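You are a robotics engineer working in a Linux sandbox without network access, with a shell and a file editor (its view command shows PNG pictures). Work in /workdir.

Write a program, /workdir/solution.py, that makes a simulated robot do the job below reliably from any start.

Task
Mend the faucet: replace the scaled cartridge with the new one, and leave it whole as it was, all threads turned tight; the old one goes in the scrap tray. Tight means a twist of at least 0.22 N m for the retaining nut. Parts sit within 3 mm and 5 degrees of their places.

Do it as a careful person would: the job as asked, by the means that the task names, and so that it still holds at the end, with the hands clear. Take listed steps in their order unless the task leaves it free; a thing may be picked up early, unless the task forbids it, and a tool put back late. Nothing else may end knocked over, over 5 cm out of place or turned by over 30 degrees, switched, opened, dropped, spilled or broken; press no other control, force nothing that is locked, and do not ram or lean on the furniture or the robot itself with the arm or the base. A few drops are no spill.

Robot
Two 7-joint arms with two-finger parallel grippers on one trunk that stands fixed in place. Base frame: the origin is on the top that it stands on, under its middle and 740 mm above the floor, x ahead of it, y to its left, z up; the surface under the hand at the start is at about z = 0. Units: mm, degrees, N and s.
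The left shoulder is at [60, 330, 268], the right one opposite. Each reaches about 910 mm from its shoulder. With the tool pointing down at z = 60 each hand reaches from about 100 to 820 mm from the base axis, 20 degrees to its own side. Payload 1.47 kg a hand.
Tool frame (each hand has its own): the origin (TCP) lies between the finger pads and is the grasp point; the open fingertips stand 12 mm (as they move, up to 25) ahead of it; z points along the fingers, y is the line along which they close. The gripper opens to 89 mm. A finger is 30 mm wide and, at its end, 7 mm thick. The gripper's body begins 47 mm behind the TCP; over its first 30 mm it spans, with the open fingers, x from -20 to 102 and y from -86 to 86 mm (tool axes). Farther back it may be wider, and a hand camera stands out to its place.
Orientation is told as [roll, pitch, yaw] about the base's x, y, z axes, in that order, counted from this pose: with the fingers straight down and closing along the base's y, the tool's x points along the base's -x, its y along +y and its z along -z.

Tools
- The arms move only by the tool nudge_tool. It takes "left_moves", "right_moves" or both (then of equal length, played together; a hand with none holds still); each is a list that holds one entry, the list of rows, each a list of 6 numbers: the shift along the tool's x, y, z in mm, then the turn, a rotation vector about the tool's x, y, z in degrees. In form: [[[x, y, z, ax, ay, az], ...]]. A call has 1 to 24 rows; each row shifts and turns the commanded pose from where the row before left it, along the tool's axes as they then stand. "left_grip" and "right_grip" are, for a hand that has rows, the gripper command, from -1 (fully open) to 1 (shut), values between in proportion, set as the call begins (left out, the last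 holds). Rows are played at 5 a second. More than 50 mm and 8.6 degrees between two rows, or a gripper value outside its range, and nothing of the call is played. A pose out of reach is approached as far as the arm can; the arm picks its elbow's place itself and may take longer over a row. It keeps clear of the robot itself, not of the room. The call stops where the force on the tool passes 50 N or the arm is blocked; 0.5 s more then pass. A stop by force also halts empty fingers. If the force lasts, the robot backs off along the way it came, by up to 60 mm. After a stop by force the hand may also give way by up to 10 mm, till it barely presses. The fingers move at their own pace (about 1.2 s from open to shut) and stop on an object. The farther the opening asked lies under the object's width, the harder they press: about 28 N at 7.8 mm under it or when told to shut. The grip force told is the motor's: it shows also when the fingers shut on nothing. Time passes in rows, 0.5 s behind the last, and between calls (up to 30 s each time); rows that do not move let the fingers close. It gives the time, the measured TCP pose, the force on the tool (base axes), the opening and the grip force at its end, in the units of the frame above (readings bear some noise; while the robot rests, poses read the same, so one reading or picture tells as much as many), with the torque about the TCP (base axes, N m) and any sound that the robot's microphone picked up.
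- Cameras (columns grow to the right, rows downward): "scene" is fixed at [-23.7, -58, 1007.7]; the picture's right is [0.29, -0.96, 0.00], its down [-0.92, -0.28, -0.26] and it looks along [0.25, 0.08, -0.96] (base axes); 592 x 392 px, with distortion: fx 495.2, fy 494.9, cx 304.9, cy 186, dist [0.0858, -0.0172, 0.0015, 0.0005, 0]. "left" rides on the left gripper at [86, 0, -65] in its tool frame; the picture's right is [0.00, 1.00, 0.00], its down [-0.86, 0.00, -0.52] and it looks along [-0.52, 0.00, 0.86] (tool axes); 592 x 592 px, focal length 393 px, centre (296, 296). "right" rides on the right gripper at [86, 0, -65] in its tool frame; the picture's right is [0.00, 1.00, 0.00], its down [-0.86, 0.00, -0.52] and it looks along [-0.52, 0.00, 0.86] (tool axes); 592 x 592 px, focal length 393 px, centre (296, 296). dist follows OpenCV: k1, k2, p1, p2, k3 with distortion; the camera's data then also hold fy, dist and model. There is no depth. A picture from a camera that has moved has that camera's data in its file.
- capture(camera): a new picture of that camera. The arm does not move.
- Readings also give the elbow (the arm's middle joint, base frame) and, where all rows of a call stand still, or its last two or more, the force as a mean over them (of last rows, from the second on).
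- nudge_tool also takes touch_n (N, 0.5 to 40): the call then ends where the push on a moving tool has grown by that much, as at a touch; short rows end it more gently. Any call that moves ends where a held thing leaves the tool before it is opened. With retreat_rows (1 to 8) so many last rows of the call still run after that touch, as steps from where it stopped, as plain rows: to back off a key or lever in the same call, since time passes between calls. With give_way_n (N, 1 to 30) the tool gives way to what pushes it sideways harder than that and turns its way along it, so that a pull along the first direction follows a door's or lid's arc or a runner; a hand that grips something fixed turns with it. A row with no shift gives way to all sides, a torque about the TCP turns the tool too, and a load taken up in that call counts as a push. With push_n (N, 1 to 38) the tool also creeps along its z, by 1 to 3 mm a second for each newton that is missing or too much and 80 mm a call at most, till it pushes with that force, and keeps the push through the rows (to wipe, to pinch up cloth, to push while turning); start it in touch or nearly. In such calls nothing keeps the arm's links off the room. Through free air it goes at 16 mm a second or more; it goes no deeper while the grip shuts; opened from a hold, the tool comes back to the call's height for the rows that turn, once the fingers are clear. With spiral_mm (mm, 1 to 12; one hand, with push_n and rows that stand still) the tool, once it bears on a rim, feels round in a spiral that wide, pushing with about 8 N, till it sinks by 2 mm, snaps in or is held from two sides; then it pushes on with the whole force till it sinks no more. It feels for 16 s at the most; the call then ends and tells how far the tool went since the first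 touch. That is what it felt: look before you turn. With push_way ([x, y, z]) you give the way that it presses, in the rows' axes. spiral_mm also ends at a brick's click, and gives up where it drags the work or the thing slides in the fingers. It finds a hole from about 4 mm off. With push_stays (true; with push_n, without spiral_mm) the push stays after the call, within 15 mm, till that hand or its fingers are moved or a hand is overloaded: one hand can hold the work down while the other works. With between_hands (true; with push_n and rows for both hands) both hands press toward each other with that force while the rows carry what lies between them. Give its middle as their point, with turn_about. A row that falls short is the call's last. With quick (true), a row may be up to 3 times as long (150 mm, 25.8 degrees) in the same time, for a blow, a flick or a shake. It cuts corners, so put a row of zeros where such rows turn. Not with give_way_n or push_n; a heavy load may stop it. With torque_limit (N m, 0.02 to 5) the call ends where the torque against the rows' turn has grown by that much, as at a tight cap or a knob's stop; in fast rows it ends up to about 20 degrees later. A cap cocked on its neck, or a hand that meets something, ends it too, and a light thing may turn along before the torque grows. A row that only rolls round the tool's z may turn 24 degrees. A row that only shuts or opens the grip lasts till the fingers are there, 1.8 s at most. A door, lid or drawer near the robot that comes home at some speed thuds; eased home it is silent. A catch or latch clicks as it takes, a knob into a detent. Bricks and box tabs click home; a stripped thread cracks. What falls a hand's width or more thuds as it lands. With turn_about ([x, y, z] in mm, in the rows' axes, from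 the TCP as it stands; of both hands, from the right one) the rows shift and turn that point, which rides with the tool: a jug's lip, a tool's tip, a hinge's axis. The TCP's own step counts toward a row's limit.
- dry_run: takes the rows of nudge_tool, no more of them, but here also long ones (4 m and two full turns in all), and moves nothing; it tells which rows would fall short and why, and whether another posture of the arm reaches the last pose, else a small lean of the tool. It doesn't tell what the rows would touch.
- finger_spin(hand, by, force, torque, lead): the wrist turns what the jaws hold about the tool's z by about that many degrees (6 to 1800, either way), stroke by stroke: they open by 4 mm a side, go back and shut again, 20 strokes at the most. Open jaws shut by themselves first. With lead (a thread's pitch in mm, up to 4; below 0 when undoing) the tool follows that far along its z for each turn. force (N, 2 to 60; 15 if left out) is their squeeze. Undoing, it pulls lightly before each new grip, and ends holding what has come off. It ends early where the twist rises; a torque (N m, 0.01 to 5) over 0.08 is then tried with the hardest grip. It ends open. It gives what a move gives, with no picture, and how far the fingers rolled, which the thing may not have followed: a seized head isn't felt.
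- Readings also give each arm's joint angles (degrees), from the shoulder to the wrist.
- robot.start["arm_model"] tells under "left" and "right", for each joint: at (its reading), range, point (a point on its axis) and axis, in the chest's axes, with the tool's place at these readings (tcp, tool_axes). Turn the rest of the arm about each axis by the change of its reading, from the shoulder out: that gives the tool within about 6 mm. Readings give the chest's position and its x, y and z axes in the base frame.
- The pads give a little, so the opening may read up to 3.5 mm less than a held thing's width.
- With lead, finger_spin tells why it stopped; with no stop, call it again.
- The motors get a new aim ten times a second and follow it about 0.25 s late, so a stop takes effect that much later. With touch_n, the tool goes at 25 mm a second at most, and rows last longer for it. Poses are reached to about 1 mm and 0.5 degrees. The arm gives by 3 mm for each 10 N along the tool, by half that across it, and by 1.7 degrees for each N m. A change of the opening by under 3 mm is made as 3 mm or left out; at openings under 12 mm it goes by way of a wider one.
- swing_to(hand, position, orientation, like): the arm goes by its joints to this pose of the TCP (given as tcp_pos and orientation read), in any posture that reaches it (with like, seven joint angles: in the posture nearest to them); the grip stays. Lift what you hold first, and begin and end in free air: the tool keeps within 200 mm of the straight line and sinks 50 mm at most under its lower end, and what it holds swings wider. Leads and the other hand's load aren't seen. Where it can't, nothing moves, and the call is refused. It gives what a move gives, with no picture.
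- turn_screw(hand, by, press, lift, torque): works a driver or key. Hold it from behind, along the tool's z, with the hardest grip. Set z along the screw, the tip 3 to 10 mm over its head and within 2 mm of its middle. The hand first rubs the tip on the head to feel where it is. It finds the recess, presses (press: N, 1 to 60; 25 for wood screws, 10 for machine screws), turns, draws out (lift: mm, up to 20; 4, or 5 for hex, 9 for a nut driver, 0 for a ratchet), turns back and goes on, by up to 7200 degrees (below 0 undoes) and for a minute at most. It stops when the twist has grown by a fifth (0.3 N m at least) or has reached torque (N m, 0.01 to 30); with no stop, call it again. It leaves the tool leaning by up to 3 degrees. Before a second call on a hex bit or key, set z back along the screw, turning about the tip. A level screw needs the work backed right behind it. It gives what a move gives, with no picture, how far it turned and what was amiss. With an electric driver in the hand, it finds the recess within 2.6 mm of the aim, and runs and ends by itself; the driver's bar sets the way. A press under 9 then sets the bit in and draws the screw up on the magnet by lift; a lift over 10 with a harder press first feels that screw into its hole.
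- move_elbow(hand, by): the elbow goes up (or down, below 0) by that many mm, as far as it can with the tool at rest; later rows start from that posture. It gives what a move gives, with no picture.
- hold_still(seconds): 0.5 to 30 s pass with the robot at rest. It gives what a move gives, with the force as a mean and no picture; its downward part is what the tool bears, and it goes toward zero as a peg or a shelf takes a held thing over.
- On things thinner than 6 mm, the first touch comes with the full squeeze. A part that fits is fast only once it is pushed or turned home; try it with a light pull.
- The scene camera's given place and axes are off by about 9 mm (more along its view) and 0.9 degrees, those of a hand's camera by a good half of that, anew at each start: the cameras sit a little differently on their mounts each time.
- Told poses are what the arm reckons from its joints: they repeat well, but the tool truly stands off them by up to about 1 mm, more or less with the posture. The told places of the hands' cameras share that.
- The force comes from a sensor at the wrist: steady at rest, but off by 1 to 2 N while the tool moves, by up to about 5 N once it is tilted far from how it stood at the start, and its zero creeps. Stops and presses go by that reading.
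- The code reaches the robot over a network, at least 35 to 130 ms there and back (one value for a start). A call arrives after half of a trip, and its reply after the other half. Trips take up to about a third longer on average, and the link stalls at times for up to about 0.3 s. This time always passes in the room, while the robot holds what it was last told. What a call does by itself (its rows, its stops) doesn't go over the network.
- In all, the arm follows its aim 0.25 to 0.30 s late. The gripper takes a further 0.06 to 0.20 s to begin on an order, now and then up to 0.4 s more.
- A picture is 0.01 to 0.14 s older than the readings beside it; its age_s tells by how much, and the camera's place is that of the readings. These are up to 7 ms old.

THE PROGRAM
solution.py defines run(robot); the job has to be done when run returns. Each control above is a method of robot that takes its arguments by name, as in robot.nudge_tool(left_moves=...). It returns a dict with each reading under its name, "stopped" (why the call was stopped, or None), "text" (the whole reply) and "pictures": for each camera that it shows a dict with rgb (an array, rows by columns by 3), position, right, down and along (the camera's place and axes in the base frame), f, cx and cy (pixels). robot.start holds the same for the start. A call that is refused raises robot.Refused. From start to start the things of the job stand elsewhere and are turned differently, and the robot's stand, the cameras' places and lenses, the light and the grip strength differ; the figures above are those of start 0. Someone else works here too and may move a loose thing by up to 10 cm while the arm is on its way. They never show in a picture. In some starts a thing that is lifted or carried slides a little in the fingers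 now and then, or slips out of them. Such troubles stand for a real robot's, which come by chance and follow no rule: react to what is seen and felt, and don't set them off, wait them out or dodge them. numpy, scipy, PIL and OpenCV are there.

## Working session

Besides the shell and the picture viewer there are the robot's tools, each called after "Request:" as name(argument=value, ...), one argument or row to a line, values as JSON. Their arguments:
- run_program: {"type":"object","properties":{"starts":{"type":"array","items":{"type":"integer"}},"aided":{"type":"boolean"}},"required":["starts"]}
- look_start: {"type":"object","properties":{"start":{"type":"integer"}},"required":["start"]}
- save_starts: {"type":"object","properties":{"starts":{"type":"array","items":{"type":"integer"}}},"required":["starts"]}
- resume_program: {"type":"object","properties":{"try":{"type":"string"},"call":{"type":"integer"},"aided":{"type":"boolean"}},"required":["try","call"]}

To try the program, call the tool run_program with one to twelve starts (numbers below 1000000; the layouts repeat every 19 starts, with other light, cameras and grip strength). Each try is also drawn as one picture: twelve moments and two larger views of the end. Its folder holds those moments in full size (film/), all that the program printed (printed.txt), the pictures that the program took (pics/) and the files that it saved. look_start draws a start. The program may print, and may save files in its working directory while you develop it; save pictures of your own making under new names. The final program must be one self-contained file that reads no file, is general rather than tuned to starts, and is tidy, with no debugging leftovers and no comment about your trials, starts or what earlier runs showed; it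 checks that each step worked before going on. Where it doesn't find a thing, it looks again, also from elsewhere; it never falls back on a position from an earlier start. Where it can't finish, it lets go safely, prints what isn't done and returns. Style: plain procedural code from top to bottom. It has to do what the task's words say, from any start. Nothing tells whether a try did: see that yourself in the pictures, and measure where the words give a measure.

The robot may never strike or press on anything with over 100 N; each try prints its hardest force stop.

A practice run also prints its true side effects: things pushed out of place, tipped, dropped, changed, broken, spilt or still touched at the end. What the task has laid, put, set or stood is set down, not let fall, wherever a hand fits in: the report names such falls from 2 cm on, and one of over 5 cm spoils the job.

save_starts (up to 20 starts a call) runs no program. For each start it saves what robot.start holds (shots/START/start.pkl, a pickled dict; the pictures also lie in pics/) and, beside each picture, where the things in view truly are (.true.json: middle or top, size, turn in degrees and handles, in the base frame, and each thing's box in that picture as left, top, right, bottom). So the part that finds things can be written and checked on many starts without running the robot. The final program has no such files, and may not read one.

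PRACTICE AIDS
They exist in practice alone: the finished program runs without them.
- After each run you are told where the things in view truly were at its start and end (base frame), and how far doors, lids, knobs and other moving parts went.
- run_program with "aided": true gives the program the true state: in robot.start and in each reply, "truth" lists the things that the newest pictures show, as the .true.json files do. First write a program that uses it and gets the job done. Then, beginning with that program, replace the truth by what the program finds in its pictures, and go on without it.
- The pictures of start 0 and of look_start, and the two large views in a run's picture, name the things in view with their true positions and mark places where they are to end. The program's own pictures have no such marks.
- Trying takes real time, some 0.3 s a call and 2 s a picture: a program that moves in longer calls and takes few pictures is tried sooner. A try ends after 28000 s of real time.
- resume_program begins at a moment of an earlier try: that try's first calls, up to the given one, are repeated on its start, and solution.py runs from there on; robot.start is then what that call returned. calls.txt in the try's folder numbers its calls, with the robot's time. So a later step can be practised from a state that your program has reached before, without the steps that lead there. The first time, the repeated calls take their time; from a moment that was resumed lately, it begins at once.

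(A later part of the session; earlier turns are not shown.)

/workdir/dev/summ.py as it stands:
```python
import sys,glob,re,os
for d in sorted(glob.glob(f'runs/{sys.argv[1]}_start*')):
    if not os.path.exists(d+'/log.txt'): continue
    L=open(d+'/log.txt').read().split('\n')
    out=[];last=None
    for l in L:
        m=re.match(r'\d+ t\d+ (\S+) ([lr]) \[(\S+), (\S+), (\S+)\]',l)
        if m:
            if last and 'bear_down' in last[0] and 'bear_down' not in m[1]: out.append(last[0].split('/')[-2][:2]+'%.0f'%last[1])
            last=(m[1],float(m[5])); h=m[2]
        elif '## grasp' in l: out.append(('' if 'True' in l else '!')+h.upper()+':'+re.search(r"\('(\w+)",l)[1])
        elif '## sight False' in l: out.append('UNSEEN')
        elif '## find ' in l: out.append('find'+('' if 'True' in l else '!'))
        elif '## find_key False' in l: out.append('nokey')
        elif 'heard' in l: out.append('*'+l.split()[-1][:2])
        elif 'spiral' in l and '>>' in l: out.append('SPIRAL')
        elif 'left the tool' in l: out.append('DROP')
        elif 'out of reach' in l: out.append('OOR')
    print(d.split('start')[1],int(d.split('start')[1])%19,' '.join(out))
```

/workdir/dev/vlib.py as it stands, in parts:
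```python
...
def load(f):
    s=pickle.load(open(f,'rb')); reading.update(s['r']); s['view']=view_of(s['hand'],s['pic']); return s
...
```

```bash
cd /workdir; sed -n 314,370p runs/026_start137/log.txt | cut -c1-190
```

```text
327 t488 into_faucet/press_top r [252.5, -151.3, 158.5] o [0.0, -0.1, -69.0] F [-0.6, -1.1, -0.2] Tz -0.02 w 18.4 q [-82, 59, 129, 158, -43, 73, -30] 
330 t492 hover_over/travel r [147.1, -30.2, 75.6] o [0.1, -0.1, -159.7] F [-0.6, -1.3, -0.2] Tz -0.01 w 65.9 q [-70, 16, 141, 159, -17, 35, 66] {'grip': -0.49}
331    snap 18 sight [('cartridge', [253.0, -149.0], 46.0, -70.0, 0), ('dome cover', [148.0, -29.0], 0.0, -120.0, 0), ('faucet lever', [244.0, 34.0], 0.0, 80.0, 0)]
   ## sight True [('dome', [149.0, -30.7], -120, 0.0, 0)]   cpu 0.1
332 t493 grasp/settle r [148.0, -31.2, 64.6] o [0.0, -0.1, -159.7] F [-0.8, -1.0, -0.2] Tz -0.01 w 65.9 q [-69, 14, 140, 160, -17, 32, 65] 
333 t494 grasp/settle r [148.6, -30.6, 63.3] o [0.1, -0.1, -159.7] F [-0.7, -0.8, -0.4] Tz 0.0 w 65.9 q [-69, 13, 140, 160, -16, 31, 65] 
334 t496 grasp/ease_to r [149.9, -31.1, 25.0] o [0.1, -0.1, -159.7] F [-0.5, -1.1, 0.0] Tz 0.0 w 65.9 q [-63, 3, 135, 161, -6, 21, 57] {'touch_n': 10}
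335 t498 grasp/set_jaws r [148.9, -30.7, 25.1] o [0.0, -0.1, -159.7] F [-0.3, -1.1, -0.2] Tz 0.0 w 46.8 q [-63, 3, 135, 161, -6, 21, 57] {'grip': 1.0}
   ## grasp True [('dome', [149.0, -30.7], -120, 0.0, 0)]   cpu 0.0
336 t500 lift r [148.9, -30.4, 45.2] o [0.0, 0.0, -159.7] F [-0.7, -1.1, -0.8] Tz -0.01 w 46.8 q [-66, 9, 136, 160, -14, 26, 63] 
338 t503 into_faucet/travel r [253.9, -149.5, 161.2] o [0.0, 0.0, -109.7] F [-0.8, -0.7, -0.5] Tz 0.01 w 46.8 q [-87, 54, 133, 158, -38, 69, 5] 
339 t504 into_faucet/settle r [254.0, -149.4, 161.3] o [0.0, 0.0, -109.7] F [-0.6, -0.7, -0.2] Tz 0.01 w 46.8 q [-87, 54, 133, 158, -38, 69, 5] 
340 t505 into_faucet/settle r [253.2, -150.1, 162.1] o [0.0, 0.0, -109.7] F [-0.3, -1.1, -0.4] Tz 0.0 w 46.8 q [-87, 54, 134, 158, -38, 70, 5] 
341 t507 into_faucet/bear_down r [253.2, -150.4, 141.4] o [0.0, 0.0, -109.7] F [-0.7, -1.0, -0.1] Tz 0.0 w 46.8 q [-87, 52, 130, 161, -41, 66, 6] {'push_n': 6}
342 t509 into_faucet/bear_down r [254.0, -150.3, 126.7] o [-0.3, 0.0, -109.7] F [-2.5, -3.2, 8.1] Tz 0.06 w 46.8 q [-87, 51, 128, 162, -42, 63, 6] {'push_n': 6}
343 t514 into_faucet/bear_down r [251.7, -149.2, 114.5] o [2.7, 1.8, -110.7] F [-1.0, -1.5, 2.7] Tz 0.02 w 46.4 q [-88, 50, 128, 165, -47, 59, 10] {'push_n': 9, 'spiral_mm': 4}
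   >> the right tool went since the first touch: [-2.2, 1.1, -12.2]
   >> stopped in row 8 (right hand): it sank and bears again, or is held from two sides; the commanded pose is now the measured one
344 t515 into_faucet/release/set_jaws r [251.6, -149.3, 113.4] o [2.7, 1.8, -110.7] F [-0.2, -1.2, -0.4] Tz 0.0 w 66.2 q [-88, 50, 128, 165, -47, 58, 10] {'grip': -0.49}
345 t516 into_faucet/release r [248.7, -149.2, 164.0] o [2.8, 1.9, -110.7] F [-0.6, -0.9, -0.4] Tz 0.0 w 66.2 q [-88, 57, 136, 161, -40, 70, 9] 
346 t518 into_faucet/press_top/set_jaws r [249.0, -150.0, 163.9] o [2.7, 1.8, -110.7] F [-0.6, -0.9, -0.6] Tz 0.0 w 18.0 q [-88, 57, 136, 161, -40, 70, 9] {'grip': 0.59}
347 t518 into_faucet/press_top/settle r [253.8, -150.9, 140.9] o [2.7, 1.7, -110.8] F [-0.3, -0.8, 0.1] Tz 0.0 w 18.0 q [-89, 54, 132, 163, -43, 65, 9] 
348 t521 into_faucet/press_top/bear_down r [254.5, -150.6, 132.3] o [2.6, 1.7, -110.7] F [-1.9, -1.8, 5.3] Tz 0.02 w 18.4 q [-89, 53, 131, 163, -45, 63, 9] {'push_n': 5}
349 t523 into_faucet/press_top/bear_down r [254.7, -150.4, 130.3] o [1.8, 1.3, -110.7] F [-10.8, -7.8, 29.5] Tz 0.03 w 19.4 q [-88, 52, 130, 163, -44, 63, 9] {'push_n': 30}
   >> heard: snap
350 t524 into_faucet/press_top r [252.9, -151.0, 161.6] o [2.8, 1.9, -110.7] F [-0.6, -1.1, -0.5] Tz -0.01 w 18.0 q [-88, 56, 135, 161, -41, 69, 9] 
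353 t527 hover_over/travel r [244.4, 0.5, 79.6] o [3.1, 1.1, -100.6] F [-0.2, -1.0, 0.1] Tz 0.0 w 64.1 q [-42, 11, 102, 147, -24, 35, 1] {'grip': -0.44}
354    snap 19 sight [('cartridge', [253.0, -149.0], 46.0, -70.0, 0), ('dome cover', [253.0, -150.0], 88.0, -75.0, 0), ('faucet lever', [244.0, 34.0], 0.0, 80.0, 0)]
   ## sight True [('lever', [238.7, 0.0], 79, 0.0, 0)]   cpu 0.1
355 t528 grasp/settle r [240.0, 0.1, 64.7] o [3.1, 1.1, -101.2] F [-0.5, -0.4, -0.6] Tz 0.0 w 64.1 q [-34, 7, 94, 149, -19, 30, -1] 
356 t529 grasp/settle r [238.9, -0.2, 64.3] o [3.1, 1.2, -101.2] F [-0.6, -0.8, -0.3] Tz 0.01 w 64.1 q [-34, 7, 95, 149, -19, 30, -1] 
357 t531 grasp/ease_to r [241.2, 0.3, 25.9] o [3.1, 1.3, -101.1] F [-0.6, -1.0, 0.1] Tz 0.01 w 64.1 q [-2, 14, 60, 148, -35, 26, 10] {'touch_n': 10}
358 t533 grasp/set_jaws r [240.9, 0.4, 26.0] o [3.1, 1.3, -101.4] F [-0.4, -0.8, 0.4] Tz 0.0 w 41.8 q [-2, 14, 59, 148, -35, 26, 10] {'grip': 1.0}
   ## grasp True [('lever', [238.7, 0.0], 79, 0.0, 0)]   cpu 0.0
359 t534 lift r [240.2, -0.2, 46.4] o [3.1, 1.2, -101.4] F [-0.9, -0.6, -1.5] Tz 0.0 w 41.8 q [-12, 8, 71, 149, -24, 27, 1] 
361 t540 into_faucet/travel r [244.6, -151.8, 161.5] o [-3.4, 0.5, 109.2] F [-0.3, -1.0, -1.4] Tz 0.01 w 41.8 q [-6, -64, 48, 161, 44, 73, 77] 
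362 t541 into_faucet/settle r [252.9, -150.4, 163.1] o [-3.4, 0.5, 109.3] F [-0.6, -1.0, -1.7] Tz 0.0 w 41.8 q [-8, -62, 49, 160, 44, 72, 77] 
363 t543 into_faucet/bear_down r [254.0, -150.4, 146.4] o [-3.3, 0.6, 109.4] F [-2.8, -3.2, 7.8] Tz 0.01 w 41.8 q [-8, -60, 52, 162, 46, 69, 76] {'push_n': 6}
364 t548 into_faucet/bear_down r [252.1, -150.2, 134.4] o [-1.5, 0.0, 109.4] F [-0.8, -1.3, 4.2] Tz 0.02 w 41.0 q [-9, -57, 53, 162, 46, 67, 76] {'push_n': 9, 'spiral_mm': 4}
   >> the right tool went since the first touch: [-1.8, -0.1, -12.0]
   >> stopped in row 8 (right hand): it sank and bears again, or is held from two sides; the commanded pose is now the measured one
365 t550 into_faucet/release/set_jaws r [252.1, -150.4, 134.3] o [-1.3, 0.0, 109.4] F [-0.5, -0.8, -0.3] Tz 0.0 w 64.4 q [-9, -57, 53, 162, 46, 67, 76] {'grip': -0.44}
366 t551 into_faucet/release r [249.7, -151.7, 182.4] o [-2.1, -0.3, 109.3] F [-0.7, -0.8, -0.2] Tz -0.01 w 64.4 q [-8, -61, 45, 158, 40, 76, 77] 
367 t553 into_faucet/press_top/set_jaws r [249.9, -151.4, 182.6] o [-2.0, -0.3, 109.3] F [-0.4, -0.5, 0.1] Tz -0.01 w 18.4 q [-8, -61, 45, 158, 40, 76, 77] {'grip': 0.59}
368 t554 into_faucet/press_top/settle r [253.9, -150.4, 166.2] o [-1.9, -0.3, 109.3] F [-0.5, -0.9, 0.0] Tz 0.0 w 18.4 q [-9, -59, 47, 159, 42, 72, 77] 
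369 t556 into_faucet/press_top/bear_down r [254.7, -149.8, 157.5] o [-1.9, -0.1, 109.3] F [-1.6, -2.3, 5.3] Tz 0.0 w 18.7 q [-9, -58, 49, 160, 43, 70, 77] {'push_n': 5}
370 t558 into_faucet/press_top/bear_down r [255.5, -149.6, 156.2] o [-1.5, 0.0, 109.4] F [-6.8, -10.2, 29.4] Tz 0.01 w 20.2 q [-9, -58, 49, 159, 43, 70, 77] {'push_n': 30}
   >> heard: snap
371 t559 into_faucet/press_top r [253.3, -150.1, 186.5] o [-2.2, -0.2, 109.4] F [-0.2, -0.8, -0.2] Tz 0.0 w 18.4 q [-8, -60, 44, 157, 39, 75, 78] 
373 t562 let_go_safely/retire/travel r [251.2, -113.7, 450.8] o [-1.4, 1.8, 167.1] F [-0.3, -0.8, -0.2] Tz 0.0 w 18.4 q [0, -39, 26, 108, 16, 104, 39] 
374 t565 let_go_safely/retire r [269.0, -473.6, 595.1] o [-2.0, -0.8, 86.5] F [-0.9, -0.6, -0.4] Tz 0.0 w 18.4 q [-26, -18, -5, 69, 0, 128, 61] 
375 t566 let_go_safely/retire r [278.6, -470.6, 600.0] o [-0.1, 0.1, 87.3] F [-0.9, -0.6, -0.1] Tz 0.0 w 18.4 q [-32, -15, 0, 64, 0, 130, 60] 
```

```bash
cd /workdir; for s in 140 144; do echo == $s; grep -n -B3 -A22 "left the tool" runs/026_start$s/log.txt | head -60 | cut -c1-260; done
```

```text
== 140
76-81 t135 lift r [214.6, -140.4, 120.5] o [-0.1, -0.3, -124.8] F [-0.3, 0.0, -0.3] Tz 0.0 w 46.8 q [48, -38, 2, 168, 2, 50, -6] 
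77-82 t137 lift r [215.0, -140.7, 161.1] o [-0.1, -0.3, -124.8] F [-0.5, 0.0, -0.3] Tz -0.02 w 46.8 q [48, -43, 2, 164, 2, 59, -6] 
78-85 t143 set_aside/stand/travel r [79.6, 100.0, 48.3] o [-0.3, 0.0, -100.0] F [-0.3, 0.1, -0.2] Tz -0.01 w 32.0 q [64, 12, 22, 137, -8, 32, 13] 
79:   >> stopped in row 21 (right hand): the held thing left the tool; the commanded pose is now the measured one
80-86 t144  r [79.7, 99.5, 108.1] o [-0.1, 0.1, -99.9] F [-0.1, -0.3, -0.2] Tz -0.01 w 0.0 q [62, 3, 24, 135, -1, 41, 8] 
81-89 t147 search/views_round/travel r [113.5, 158.9, 210.2] o [-0.1, -0.2, -120.1] F [-0.3, 0.0, 0.1] Tz -0.01 w 88.7 q [61, 5, 23, 113, -2, 61, 25] {'grip': -1.0}
82-90    snap 11 views_round [('cartridge', [96.0, -53.0], 0.0, 73.0, 0), ('retaining nut', [214.0, -139.0], 80.0, -25.0, 0), ('dome cover', [74.0, 96.0], 0.0, -8.0, 0), ('faucet lever', [185.0, 69.0], 0.0, 60.0, 0), ('scaled cartridge', [213.0, -139.0], 46.0,
83-91    dry hover_over/search/views_round/in_reach right hand would fall short: row 4, 5, 6, 7, 8, 9, 10, 11, 12 (row 4: the arm would meet the other arm; short by 4.0 mm and 4.0 degrees; another postu
84-93    dry hover_over/search/views_round/travel right hand would fall short: row 8, 9, 10, 11, 12, 13, 14, 15, 16 (row 8: the arm would meet the other arm; short by 7.0 mm and 7.0 degrees; another p
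85-95    dry hover_over/search/views_round/travel right hand would fall short: row 11, 12, 14, 15, 16, 17, 18 (row 11: the arm would meet the other arm; short by 0.0 mm and 4.0 degrees; another postur
86-96    dry hover_over/search/views_round/travel right hand would fall short: row 4, 5, 6, 7, 8, 9, 10, 11, 12, 13, 14, 15 (row 4: the arm would meet the other arm; short by 4.0 mm and 0.0 degrees; a
87-98 t150 search/views_round/travel r [79.4, 149.6, 282.0] o [0.1, 0.2, -87.5] F [-0.3, -0.1, -0.1] Tz 0.0 w 88.7 q [61, 0, 26, 107, 0, 71, -4] {'grip': -1.0}
88-   >> right hand out of reach, approached as far as the arm can: row 8 (row 8: the arm would meet the other arm; short by 7.0 mm and 7.0 degrees)
89-99 t151 search/views_round/travel r [79.5, 149.7, 281.9] o [0.1, 0.2, -87.6] F [-0.3, 0.1, 0.1] Tz 0.0 w 88.7 q [61, 0, 26, 107, 0, 71, -4] {'grip': -1.0}
90-   >> right hand out of reach, approached as far as the arm can: row 2 (row 2: the arm would meet the other arm; short by 7.0 mm and 7.0 degrees)
91-101 t154 let_go_safely/retire/travel r [261.5, -109.0, 450.7] o [-0.1, 0.0, -127.3] F [-0.2, 0.0, -0.2] Tz -0.01 w 88.7 q [44, -28, 2, 106, 1, 102, -6] 
92-102 t157 let_go_safely/retire r [309.6, -406.4, 601.3] o [0.1, 0.0, 167.6] F [-1.0, -0.8, -0.2] Tz -0.01 w 88.7 q [21, -16, -23, 63, -8, 131, 5] 
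93-103 t158 let_go_safely/retire r [308.6, -407.3, 600.0] o [0.1, 0.2, 167.7] F [-0.5, 0.2, 0.0] Tz -0.01 w 88.7 q [-16, -15, 0, 64, 0, 130, -4] 
== 144
39-   >> heard: pop
40-44 t64 lift r [213.9, -137.9, 163.6] o [-0.2, -0.2, 155.5] F [0.1, 0.3, -1.4] Tz -0.01 w 41.7 q [30, -46, 20, 163, 16, 61, 61] 
41-47 t68 set_aside/stand/travel r [320.8, -171.6, 146.5] o [0.0, -0.5, 144.0] F [0.0, 0.0, 0.1] Tz -0.02 w 0.4 q [16, -27, 14, 156, 9, 50, 59] 
42:   >> stopped in row 8 (right hand): the held thing left the tool; the commanded pose is now the measured one
43-48 t69  r [321.1, -171.5, 206.9] o [-0.2, -0.4, 143.9] F [0.2, 0.2, -0.6] Tz -0.01 w 0.0 q [15, -32, 13, 149, 8, 62, 59] 
44-51 t72 search/views_round/travel r [380.2, -206.1, 210.1] o [-0.2, -0.2, 149.9] F [-0.1, 0.4, -0.2] Tz -0.01 w 88.9 q [12, -23, 8, 143, 4, 60, 47] {'grip': -1.0}
45-52    snap 11 views_round [('cartridge', [79.0, 70.0], 0.0, 79.0, 0), ('retaining nut', [214.0, -139.0], 80.0, -25.0, 0), ('dome cover', [214.0, -139.0], 88.0, -25.0, 0), ('faucet lever', [257.0, -92.0], -4.0, 178.0, 157), ('scaled cartridge', [213.0, -139.
46-55 t78 search/views_round/travel r [354.7, -112.1, 210.3] o [-0.2, -0.2, -120.1] F [0.1, 0.2, -0.2] Tz -0.01 w 88.9 q [31, -18, 4, 138, 1, 60, -24] {'grip': -1.0}
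47-56    snap 12 views_round [('cartridge', [79.0, 70.0], 0.0, 79.0, 0), ('dome cover', [214.0, -139.0], 88.0, -25.0, 0), ('faucet lever', [257.0, -92.0], -4.0, 178.0, 157)]
48-59 t82 search/views_round/travel r [255.5, -153.6, 209.9] o [0.2, 0.0, -14.9] F [-0.2, 0.1, -0.1] Tz -0.01 w 88.9 q [54, -43, -10, 155, -7, 67, -115] {'grip': -1.0}
49-60    snap 13 views_round [('cartridge', [79.0, 70.0], 0.0, 79.0, 0), ('retaining nut', [214.0, -139.0], 80.0, -25.0, 0), ('dome cover', [214.0, -139.0], 88.0, -25.0, 0), ('faucet lever', [257.0, -92.0], -4.0, 178.0, 157), ('scaled cartridge', [213.0, -139.
50-   ## best_score 0.49    cpu 0.0
51-   ## find True [('lever', [291.4, -90.0], 4, 0.0, 180)]   cpu 8.1
52-62 t93 choose_grip/retire/travel r [259.9, -110.2, 450.5] o [0.1, -0.1, -72.2] F [-0.1, 0.4, -0.2] Tz 0.0 w 88.9 q [41, -29, 4, 107, 2, 102, -62] 
53-63 t96 hover_over/choose_grip/retire r [275.6, -474.9, 599.6] o [-0.2, -0.1, -154.2] F [0.2, 0.2, -0.2] Tz -0.02 w 88.9 q [13, -18, -27, 63, -11, 132, -46] 
54-64 t98 hover_over/choose_grip/retire r [276.1, -474.6, 599.9] o [0.2, 0.1, -153.6] F [-0.2, 0.1, -0.2] Tz -0.01 w 88.9 q [-34, -15, 0, 64, 0, 130, -60] 
```

```bash
cd /workdir; for d in runs/*; do if [ -f $d/log.txt ]; then n=$(grep -c "" $d/log.txt); e=$(grep -B1 "left the tool" $d/log.txt | grep -v ">>" | grep -v press_top | grep -v "^--" | head -3 | cut -c1-100 | tr '\n' '|'); echo "$(basename $d) $n $e"; fi; done
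```

```text
021_start114 23 
022_start114 160 
023_start114 375 
024_start115 153 
024_start116 331 
024_start117 279 
024_start118 241 
024_start121 144 
024_start122 151 152 t280 into_faucet/travel r [168.0, -63.3, 98.5] o [0.1, -0.2, -126.3] F [-0.1, 0.0, -0.1] Tz -0.0|
024_start124 330 
024_start125 314 
024_start127 320 
024_start128 311 
024_start131 318 
024_start132 346 
025_start114 354 
026_start134 358 
026_start135 42 
026_start136 30 
026_start137 365 
026_start138 357 
026_start139 31 
026_start140 93 85 t143 set_aside/stand/travel r [79.6, 100.0, 48.3] o [-0.3, 0.0, -100.0] F [-0.3, 0.1, -0.2] Tz -0|
026_start141 354 
026_start142 325 
026_start143 241 116 t183 lift r [284.4, -210.8, 142.8] o [0.0, 0.0, -52.8] F [-0.2, -0.1, -1.5] Tz 0.0 w 11.5 q [54,|117 t184  r [283.7, -210.9, 202.7] o [0.3, -0.1, -52.8] F [-0.4, 0.2, 0.1] Tz 0.0 w 0.0 q [54, -48, |
026_start144 54 47 t68 set_aside/stand/travel r [320.8, -171.6, 146.5] o [0.0, -0.5, 144.0] F [0.0, 0.0, 0.1] Tz -0.|
026_start145 377 
027_start143 24 
```

```bash
cd /workdir; python3 dev/summ.py 026; n=$(grep -n "grasp True \[('dome'" runs/026_start145/log.txt | sed -n 2p | cut -d: -f1); sed -n "$((n-8)),$((n+62))p" runs/026_start145/log.txt | cut -c1-170; python3 -c "
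import pickle;s=pickle.load(open('shots/0/start.pkl','rb'));print(s['arm_model']['left'])"
```

```text
134 1 L:lever *po st27 *po L:dome st26 L:nut st36 L:old st86 find L:new in134 L:nut in123 pr127 L:dome in115 *sn pr131 DROP L:lever in135 *sn pr156
135 2 L:lever *po
136 3 
137 4 R:lever *po st27 *po R:dome st25 R:nut st37 R:old st85 find nokey R:new in130 R:nut in122 pr126 R:dome in114 *sn pr130 R:lever in134 *sn pr156
138 5 L:lever *po st28 L:dome *po st25 L:nut st37 L:old st86 find nokey L:new in128 L:nut in123 pr127 L:dome in114 *sn pr131 L:lever in134 *sn pr156
139 6 
140 7 R:lever *po st27 *po R:dome DROP OOR OOR
141 8 R:lever *po st27 R:dome *po st26 R:nut st38 R:old st86 find R:new in130 R:nut in120 pr127 R:dome in115 *sn pr131 R:lever in134 *sn pr156
142 9 R:lever *po st28 *po R:dome st26 R:nut st37 R:old st86 find nokey R:new in133 R:nut in120 pr127 R:dome in115 *sn pr131 DROP R:lever in135 *sn pr156 DROP
143 10 R:lever *po st27 R:dome *po st25 R:nut DROP DROP R:nut le120
144 11 R:lever *po DROP find
145 12 L:lever *po st27 L:dome *po st27 L:nut st36 L:old st86 find L:new in127 L:nut in120 pr127 L:dome in120 pr140 DROP L:dome in114 pr142 DROP L:dome in113 *sn pr131 L:lever in135 *sn pr156
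297 t464 into_faucet/press_top/bear_down l [203.8, 99.4, 127.0] o [0.1, 0.0, -167.5] F [0.1, 1.3, 5.4] Tz -0.03 w 18.5 q [114, -54, -57, 160, -48, 66, 108] {'push_n': 5}
298 t466 into_faucet/press_top l [202.6, 99.7, 157.1] o [0.2, 0.0, -167.5] F [0.1, 0.1, -0.2] Tz -0.02 w 18.5 q [113, -57, -51, 157, -44, 72, 108] 
301 t469 hover_over/travel l [322.8, 205.7, 75.9] o [0.0, 0.1, 160.2] F [0.1, 0.2, 0.0] Tz 0.01 w 66.3 q [98, -68, -77, 157, -69, 74, 55] {'grip': -0.49}
302    snap 18 sight [('cartridge', [203.0, 101.0], 46.0, -70.0, 0), ('dome cover', [323.0, 205.0], 0.0, -40.0, 0), ('faucet lever', [355.0, 88.0], 0.0, -19.0, 0)]
   ## sight True [('dome', [322.2, 204.4], 320, 0.0, 0)]   cpu 0.1
303 t470 grasp/settle l [321.9, 204.9, 64.4] o [-0.1, 0.1, 160.3] F [0.2, 0.2, 0.2] Tz 0.0 w 66.3 q [98, -67, -79, 158, -72, 72, 56] 
304 t472 grasp/ease_to l [322.0, 204.3, 25.5] o [0.0, 0.1, 160.3] F [0.3, 0.3, -0.2] Tz -0.01 w 66.3 q [102, -66, -89, 158, -80, 68, 58] {'touch_n': 10}
305 t474 grasp/set_jaws l [321.9, 204.4, 25.9] o [0.0, 0.1, 160.3] F [0.0, 0.2, 0.0] Tz -0.01 w 46.9 q [102, -66, -89, 158, -80, 68, 58] {'grip': 1.0}
   ## grasp True [('dome', [322.2, 204.4], 320, 0.0, 0)]   cpu 0.0
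306 t475 lift l [321.7, 204.5, 46.5] o [0.0, 0.1, 160.3] F [0.3, 0.2, -0.5] Tz -0.01 w 46.9 q [100, -67, -84, 158, -75, 70, 57] 
308 t479 into_faucet/travel l [204.0, 98.7, 162.2] o [0.1, -0.2, 130.1] F [0.3, 0.0, -0.2] Tz 0.0 w 46.9 q [122, -65, -55, 155, -49, 80, 51] 
309 t480 into_faucet/settle l [204.0, 98.9, 162.2] o [0.0, -0.2, 130.1] F [0.3, 0.2, -0.5] Tz 0.0 w 46.9 q [122, -65, -55, 155, -49, 80, 51] 
310 t482 into_faucet/bear_down l [204.1, 98.5, 142.0] o [0.0, -0.3, 130.1] F [0.2, 0.2, -0.2] Tz 0.01 w 46.9 q [121, -64, -59, 157, -52, 77, 51] {'push_n': 6}
311 t484 into_faucet/bear_down l [204.4, 98.5, 126.5] o [0.3, -0.4, 130.2] F [-0.3, 1.1, 6.6] Tz -0.03 w 46.9 q [121, -63, -62, 158, -54, 74, 51] {'push_n': 6}
312 t488 into_faucet/bear_down l [203.7, 98.5, 120.0] o [-0.2, 0.0, 130.8] F [0.1, 0.5, 0.8] Tz 0.0 w 46.5 q [121, -62, -62, 159, -55, 73, 53] {'push_n': 9, 'spiral_mm': 
   >> the left tool went since the first touch: [-0.6, 0.0, -6.4]
   >> stopped in row 8 (left hand): it sank and bears again, or is held from two sides; the commanded pose is now the measured one
313 t489 into_faucet/release/set_jaws l [203.7, 98.5, 120.0] o [-0.2, 0.0, 130.8] F [0.0, 0.0, 0.0] Tz 0.0 w 65.7 q [121, -62, -62, 159, -55, 73, 53] {'grip': -0.49}
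314 t491 into_faucet/release l [203.6, 98.2, 169.8] o [-0.2, 0.1, 130.8] F [0.3, 0.1, -0.4] Tz -0.01 w 65.7 q [121, -64, -53, 155, -47, 80, 51] 
315 t492 into_faucet/press_top/set_jaws l [203.7, 97.9, 169.8] o [-0.2, 0.0, 130.8] F [0.3, 0.2, -0.5] Tz -0.01 w 17.5 q [121, -64, -53, 155, -47, 80, 51] {'grip': 0.59}
316 t493 into_faucet/press_top/settle l [203.6, 99.0, 142.2] o [-0.2, -0.1, 130.8] F [-0.3, -0.6, 2.9] Tz 0.03 w 18.2 q [120, -63, -58, 157, -51, 76, 52] 
317 t495 into_faucet/press_top/bear_down l [203.5, 99.0, 142.1] o [-0.2, -0.1, 130.8] F [-0.5, 0.8, 3.8] Tz 0.01 w 17.5 q [120, -63, -58, 157, -51, 76, 52] {'push_n': 5}
318 t498 into_faucet/press_top/bear_down l [203.4, 98.0, 140.1] o [0.2, -0.4, 131.0] F [-6.3, 8.8, 32.8] Tz 0.02 w 25.1 q [120, -62, -59, 157, -51, 75, 51] {'push_n': 30}
319 t499 into_faucet/press_top l [203.4, 99.9, 147.5] o [-0.1, -0.3, 131.1] F [0.1, 0.1, -0.1] Tz 0.0 w 18.5 q [119, -62, -57, 157, -50, 76, 51] 
   >> stopped in row 2 (left hand): the held thing left the tool; the commanded pose is now the measured one
320 t500 into_faucet/press_top l [203.6, 99.6, 161.2] o [0.2, 0.2, 129.8] F [0.3, 0.1, -0.1] Tz 0.0 w 18.5 q [119, -63, -54, 156, -48, 78, 49] 
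323 t502 hover_over/travel l [203.2, 99.3, 163.9] o [0.2, 0.2, 129.8] F [0.3, 0.2, 0.0] Tz -0.01 w 66.3 q [119, -63, -54, 156, -47, 78, 49] {'grip': -0.49}
   ## sight True [('dome', [203.6, 99.5], -70, 88.0, 0)]   cpu 0.0
324 t503 grasp/settle l [203.7, 99.6, 152.2] o [0.1, 0.2, 129.8] F [0.2, 0.0, -0.2] Tz 0.0 w 66.3 q [119, -63, -56, 157, -49, 77, 50] 
325 t505 grasp/ease_to l [203.5, 99.7, 113.8] o [0.0, 0.0, 129.8] F [0.2, 0.0, -0.1] Tz 0.0 w 66.3 q [120, -60, -63, 160, -55, 71, 51] {'touch_n': 10}
326 t507 grasp/set_jaws l [203.5, 99.7, 114.0] o [0.0, 0.1, 129.8] F [0.0, 0.0, 0.0] Tz 0.0 w 47.2 q [120, -60, -63, 160, -55, 71, 51] {'grip': 1.0}
   ## grasp True [('dome', [203.6, 99.5], -70, 88.0, 0)]   cpu 0.0
327 t508 lift l [203.1, 99.8, 121.8] o [0.0, 0.1, 129.8] F [0.1, 0.2, -0.4] Tz 0.0 w 47.2 q [119, -61, -61, 159, -54, 72, 51] 
328 t510 lift l [203.1, 99.8, 161.5] o [0.0, 0.0, 129.8] F [0.0, 0.3, -0.5] Tz -0.01 w 47.2 q [119, -63, -54, 156, -48, 78, 49] 
330 t511 into_faucet/travel l [203.2, 99.7, 161.6] o [0.0, 0.0, 129.8] F [0.2, 0.2, -0.7] Tz 0.0 w 47.2 q [119, -63, -54, 156, -47, 78, 49] 
331 t512 into_faucet/settle l [203.2, 99.7, 161.7] o [0.0, 0.1, 129.8] F [0.2, 0.0, -0.4] Tz 0.0 w 47.2 q [119, -63, -54, 156, -47, 78, 49] 
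332 t514 into_faucet/bear_down l [202.9, 99.6, 141.3] o [0.0, 0.0, 129.8] F [0.2, 0.3, -0.4] Tz -0.01 w 47.2 q [119, -61, -57, 158, -50, 74, 49] {'push_n': 6}
333 t516 into_faucet/bear_down l [202.8, 99.7, 121.1] o [0.0, 0.0, 129.8] F [0.2, 0.1, -0.1] Tz 0.0 w 47.2 q [118, -60, -61, 160, -53, 70, 50] {'push_n': 6}
334 t519 into_faucet/bear_down l [203.5, 99.1, 113.9] o [0.0, 0.1, 129.8] F [-0.5, 2.2, 6.0] Tz 0.0 w 47.2 q [119, -59, -62, 160, -54, 69, 50] {'push_n': 6}
335 t521 into_faucet/release/set_jaws l [203.4, 99.2, 113.8] o [0.0, 0.0, 129.8] F [0.4, 0.2, -0.1] Tz 0.0 w 66.0 q [119, -59, -62, 160, -54, 69, 50] {'grip': -0.49}
336 t522 into_faucet/release l [202.9, 99.7, 162.6] o [0.0, 0.1, 129.8] F [0.5, 0.1, -0.3] Tz 0.01 w 66.0 q [118, -62, -53, 156, -47, 77, 48] 
337 t523 into_faucet/press_top/set_jaws l [202.9, 99.7, 162.4] o [0.0, 0.1, 129.8] F [0.1, 0.5, -0.4] Tz 0.01 w 18.2 q [118, -62, -53, 156, -47, 77, 48] {'grip': 0.59}
338 t524 into_faucet/press_top/settle l [203.6, 99.2, 142.2] o [0.0, 0.0, 129.8] F [0.1, 0.6, 2.9] Tz 0.01 w 18.2 q [118, -60, -57, 158, -49, 73, 49] 
339 t526 into_faucet/press_top/bear_down l [203.7, 99.5, 142.2] o [0.1, 0.1, 129.8] F [-0.1, -0.1, 3.4] Tz 0.01 w 18.2 q [117, -60, -56, 158, -49, 73, 48] {'push_n': 5}
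340 t529 into_faucet/press_top/bear_down l [203.6, 99.0, 142.1] o [0.0, 0.0, 129.8] F [-0.6, 1.9, 5.8] Tz 0.01 w 18.2 q [117, -60, -57, 158, -49, 73, 48] {'push_n': 5}
341 t532 into_faucet/press_top/bear_down l [203.7, 98.2, 141.8] o [0.3, -0.4, 129.8] F [-4.7, 6.2, 30.7] Tz 0.02 w 15.2 q [118, -59, -57, 157, -48, 73, 48] {'push_n': 30}
342 t532 into_faucet/press_top l [203.6, 100.2, 150.4] o [0.2, -0.1, 129.8] F [0.4, 0.4, -0.2] Tz -0.01 w 18.2 q [117, -60, -55, 157, -47, 74, 47] 
   >> stopped in row 3 (left hand): the held thing left the tool; the commanded pose is now the measured one
343 t533 into_faucet/press_top l [203.5, 100.0, 160.6] o [0.1, -0.1, 129.8] F [0.1, 0.2, -0.1] Tz 0.0 w 18.2 q [116, -60, -53, 156, -45, 75, 47] 
346 t536 hover_over/travel l [203.7, 99.0, 163.7] o [0.1, -0.2, 129.8] F [0.3, 0.2, -0.3] Tz 0.0 w 66.3 q [117, -60, -52, 156, -45, 76, 47] {'grip': -0.49}
   ## sight True [('dome', [203.6, 99.5], -70, 88.0, 0)]   cpu 0.0
347 t536 grasp/settle l [203.6, 99.7, 151.7] o [0.1, -0.2, 129.8] F [0.1, 0.4, -0.1] Tz 0.0 w 66.3 q [116, -59, -54, 157, -46, 74, 47] 
348 t538 grasp/ease_to l [203.7, 99.6, 113.0] o [0.1, -0.2, 129.9] F [0.3, 0.2, -0.1] Tz 0.0 w 66.3 q [117, -57, -62, 160, -53, 67, 49] {'touch_n': 10}
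349 t540 grasp/set_jaws l [203.2, 99.3, 113.3] o [0.1, -0.1, 129.9] F [-0.1, 0.1, 0.5] Tz -0.01 w 46.9 q [117, -57, -61, 160, -53, 67, 49] {'grip': 1.0}
   ## grasp True [('dome', [203.6, 99.5], -70, 88.0, 0)]   cpu 0.0
350 t542 lift l [203.8, 99.8, 122.4] o [0.1, -0.1, 129.9] F [0.1, 0.2, -0.5] Tz 0.0 w 46.9 q [117, -57, -60, 160, -51, 69, 48] 
351 t543 lift l [203.8, 99.7, 161.9] o [0.1, -0.1, 129.9] F [0.4, 0.6, -0.7] Tz 0.01 w 46.9 q [116, -60, -53, 156, -45, 75, 47] 
353 t545 into_faucet/travel l [203.9, 99.7, 161.6] o [0.1, -0.1, 129.9] F [0.2, 0.2, -0.7] Tz 0.0 w 46.9 q [116, -60, -53, 156, -45, 75, 47] 
354 t546 into_faucet/settle l [203.9, 99.7, 161.6] o [0.1, -0.1, 129.9] F [0.3, 0.4, -0.7] Tz 0.0 w 46.9 q [116, -60, -53, 156, -45, 75, 47] 
355 t548 into_faucet/bear_down l [204.2, 99.6, 141.3] o [0.1, -0.1, 129.9] F [0.0, 0.2, -0.4] Tz 0.01 w 46.9 q [116, -58, -56, 158, -48, 71, 47] {'push_n': 6}
356 t550 into_faucet/bear_down l [203.7, 99.5, 121.2] o [0.1, -0.1, 129.9] F [0.0, 0.0, -0.2] Tz 0.0 w 46.9 q [116, -56, -59, 160, -50, 67, 47] {'push_n': 6}
357 t552 into_faucet/bear_down l [203.4, 99.0, 113.3] o [0.2, 0.0, 129.9] F [-1.3, -0.1, 5.1] Tz 0.0 w 46.9 q [116, -55, -61, 160, -51, 65, 48] {'push_n': 6}
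358 t554 into_faucet/release/set_jaws l [203.3, 99.1, 113.3] o [0.1, -0.1, 129.9] F [0.2, 0.6, 0.1] Tz 0.0 w 66.0 q [116, -55, -60, 160, -51, 65, 48] {'grip': -0.49}
359 t555 into_faucet/release l [203.5, 99.9, 161.7] o [0.1, 0.0, 129.8] F [0.4, 0.2, -0.3] Tz 0.0 w 66.0 q [115, -59, -52, 156, -44, 74, 46] 
360 t557 into_faucet/press_top/set_jaws l [203.5, 99.9, 161.4] o [0.1, -0.1, 129.8] F [0.2, 0.3, -0.3] Tz 0.0 w 18.5 q [115, -59, -52, 156, -44, 74, 46] {'grip': 0.59}
361 t558 into_faucet/press_top/settle l [203.6, 99.4, 141.2] o [0.1, -0.2, 129.8] F [0.1, 0.2, -0.1] Tz -0.01 w 18.5 q [115, -57, -55, 158, -47, 70, 46] 
362 t560 into_faucet/press_top/bear_down l [203.6, 99.6, 132.3] o [0.1, -0.1, 129.8] F [-1.1, 1.7, 5.5] Tz 0.0 w 18.5 q [115, -56, -56, 159, -48, 68, 46] {'push_n': 5}
363 t562 into_faucet/press_top/bear_down l [203.9, 98.7, 130.8] o [0.0, -0.2, 129.9] F [-7.8, 12.0, 37.2] Tz 0.01 w 15.2 q [115, -55, -57, 159, -47, 68, 46] {'push_n': 30
   >> heard: snap
364 t564 into_faucet/press_top l [203.4, 99.7, 162.3] o [0.2, 0.0, 129.9] F [0.0, 0.3, -0.3] Tz 0.0 w 18.5 q [114, -58, -51, 157, -43, 73, 45] 
367 t567 hover_over/travel l [323.6, 99.4, 77.8] o [-0.1, 0.1, 160.1] F [0.3, 0.2, 0.1] Tz 0.0 w 64.4 q [121, -39, -82, 148, -53, 52, 60] {'grip': -0.44}
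{'at': [53.34, -23.71, -16.62, 118.07, -6.66, 84.8, -141.38], 'range': [[-175.0, 175.0], [-116.0, 118.0], [-175.0, 175.0], [-3.0, 181.0], [-175.0, 175.0], [-95.0, 178.0], [-175.0, 175.0]], 'point': [[60.0, 330.0, 0.0], [60.0, 330.0, 0.0], [-10.4, 424.5, 268.3], [29.2, 396.6, 288.5], [306.6, 186.1, 334.1], [306.6, 186.1, 334.1], [365.9, 138.7, 237.1]], 'axis': [[0.0, 0.0, -1.0], [0.8022, 0.597, 0.0], [0.2401, -0.3226, -0.9156], [0.6123, 0.7822, -0.1151], [-0.7776, 0.6221, 0.0908], [0.6248, 0.7808, 0.0005], [-0.0002, -0.0005, 1.0]], 'slides': [False, False, False, False, False, False, False], 'tcp': [366.0, 138.7, 87.3], 'tool_axes': [[-1.0, 0.0008, -0.0002], [0.0008, 1.0, 0.0005], [0.0002, 0.0005, -1.0]]}
```

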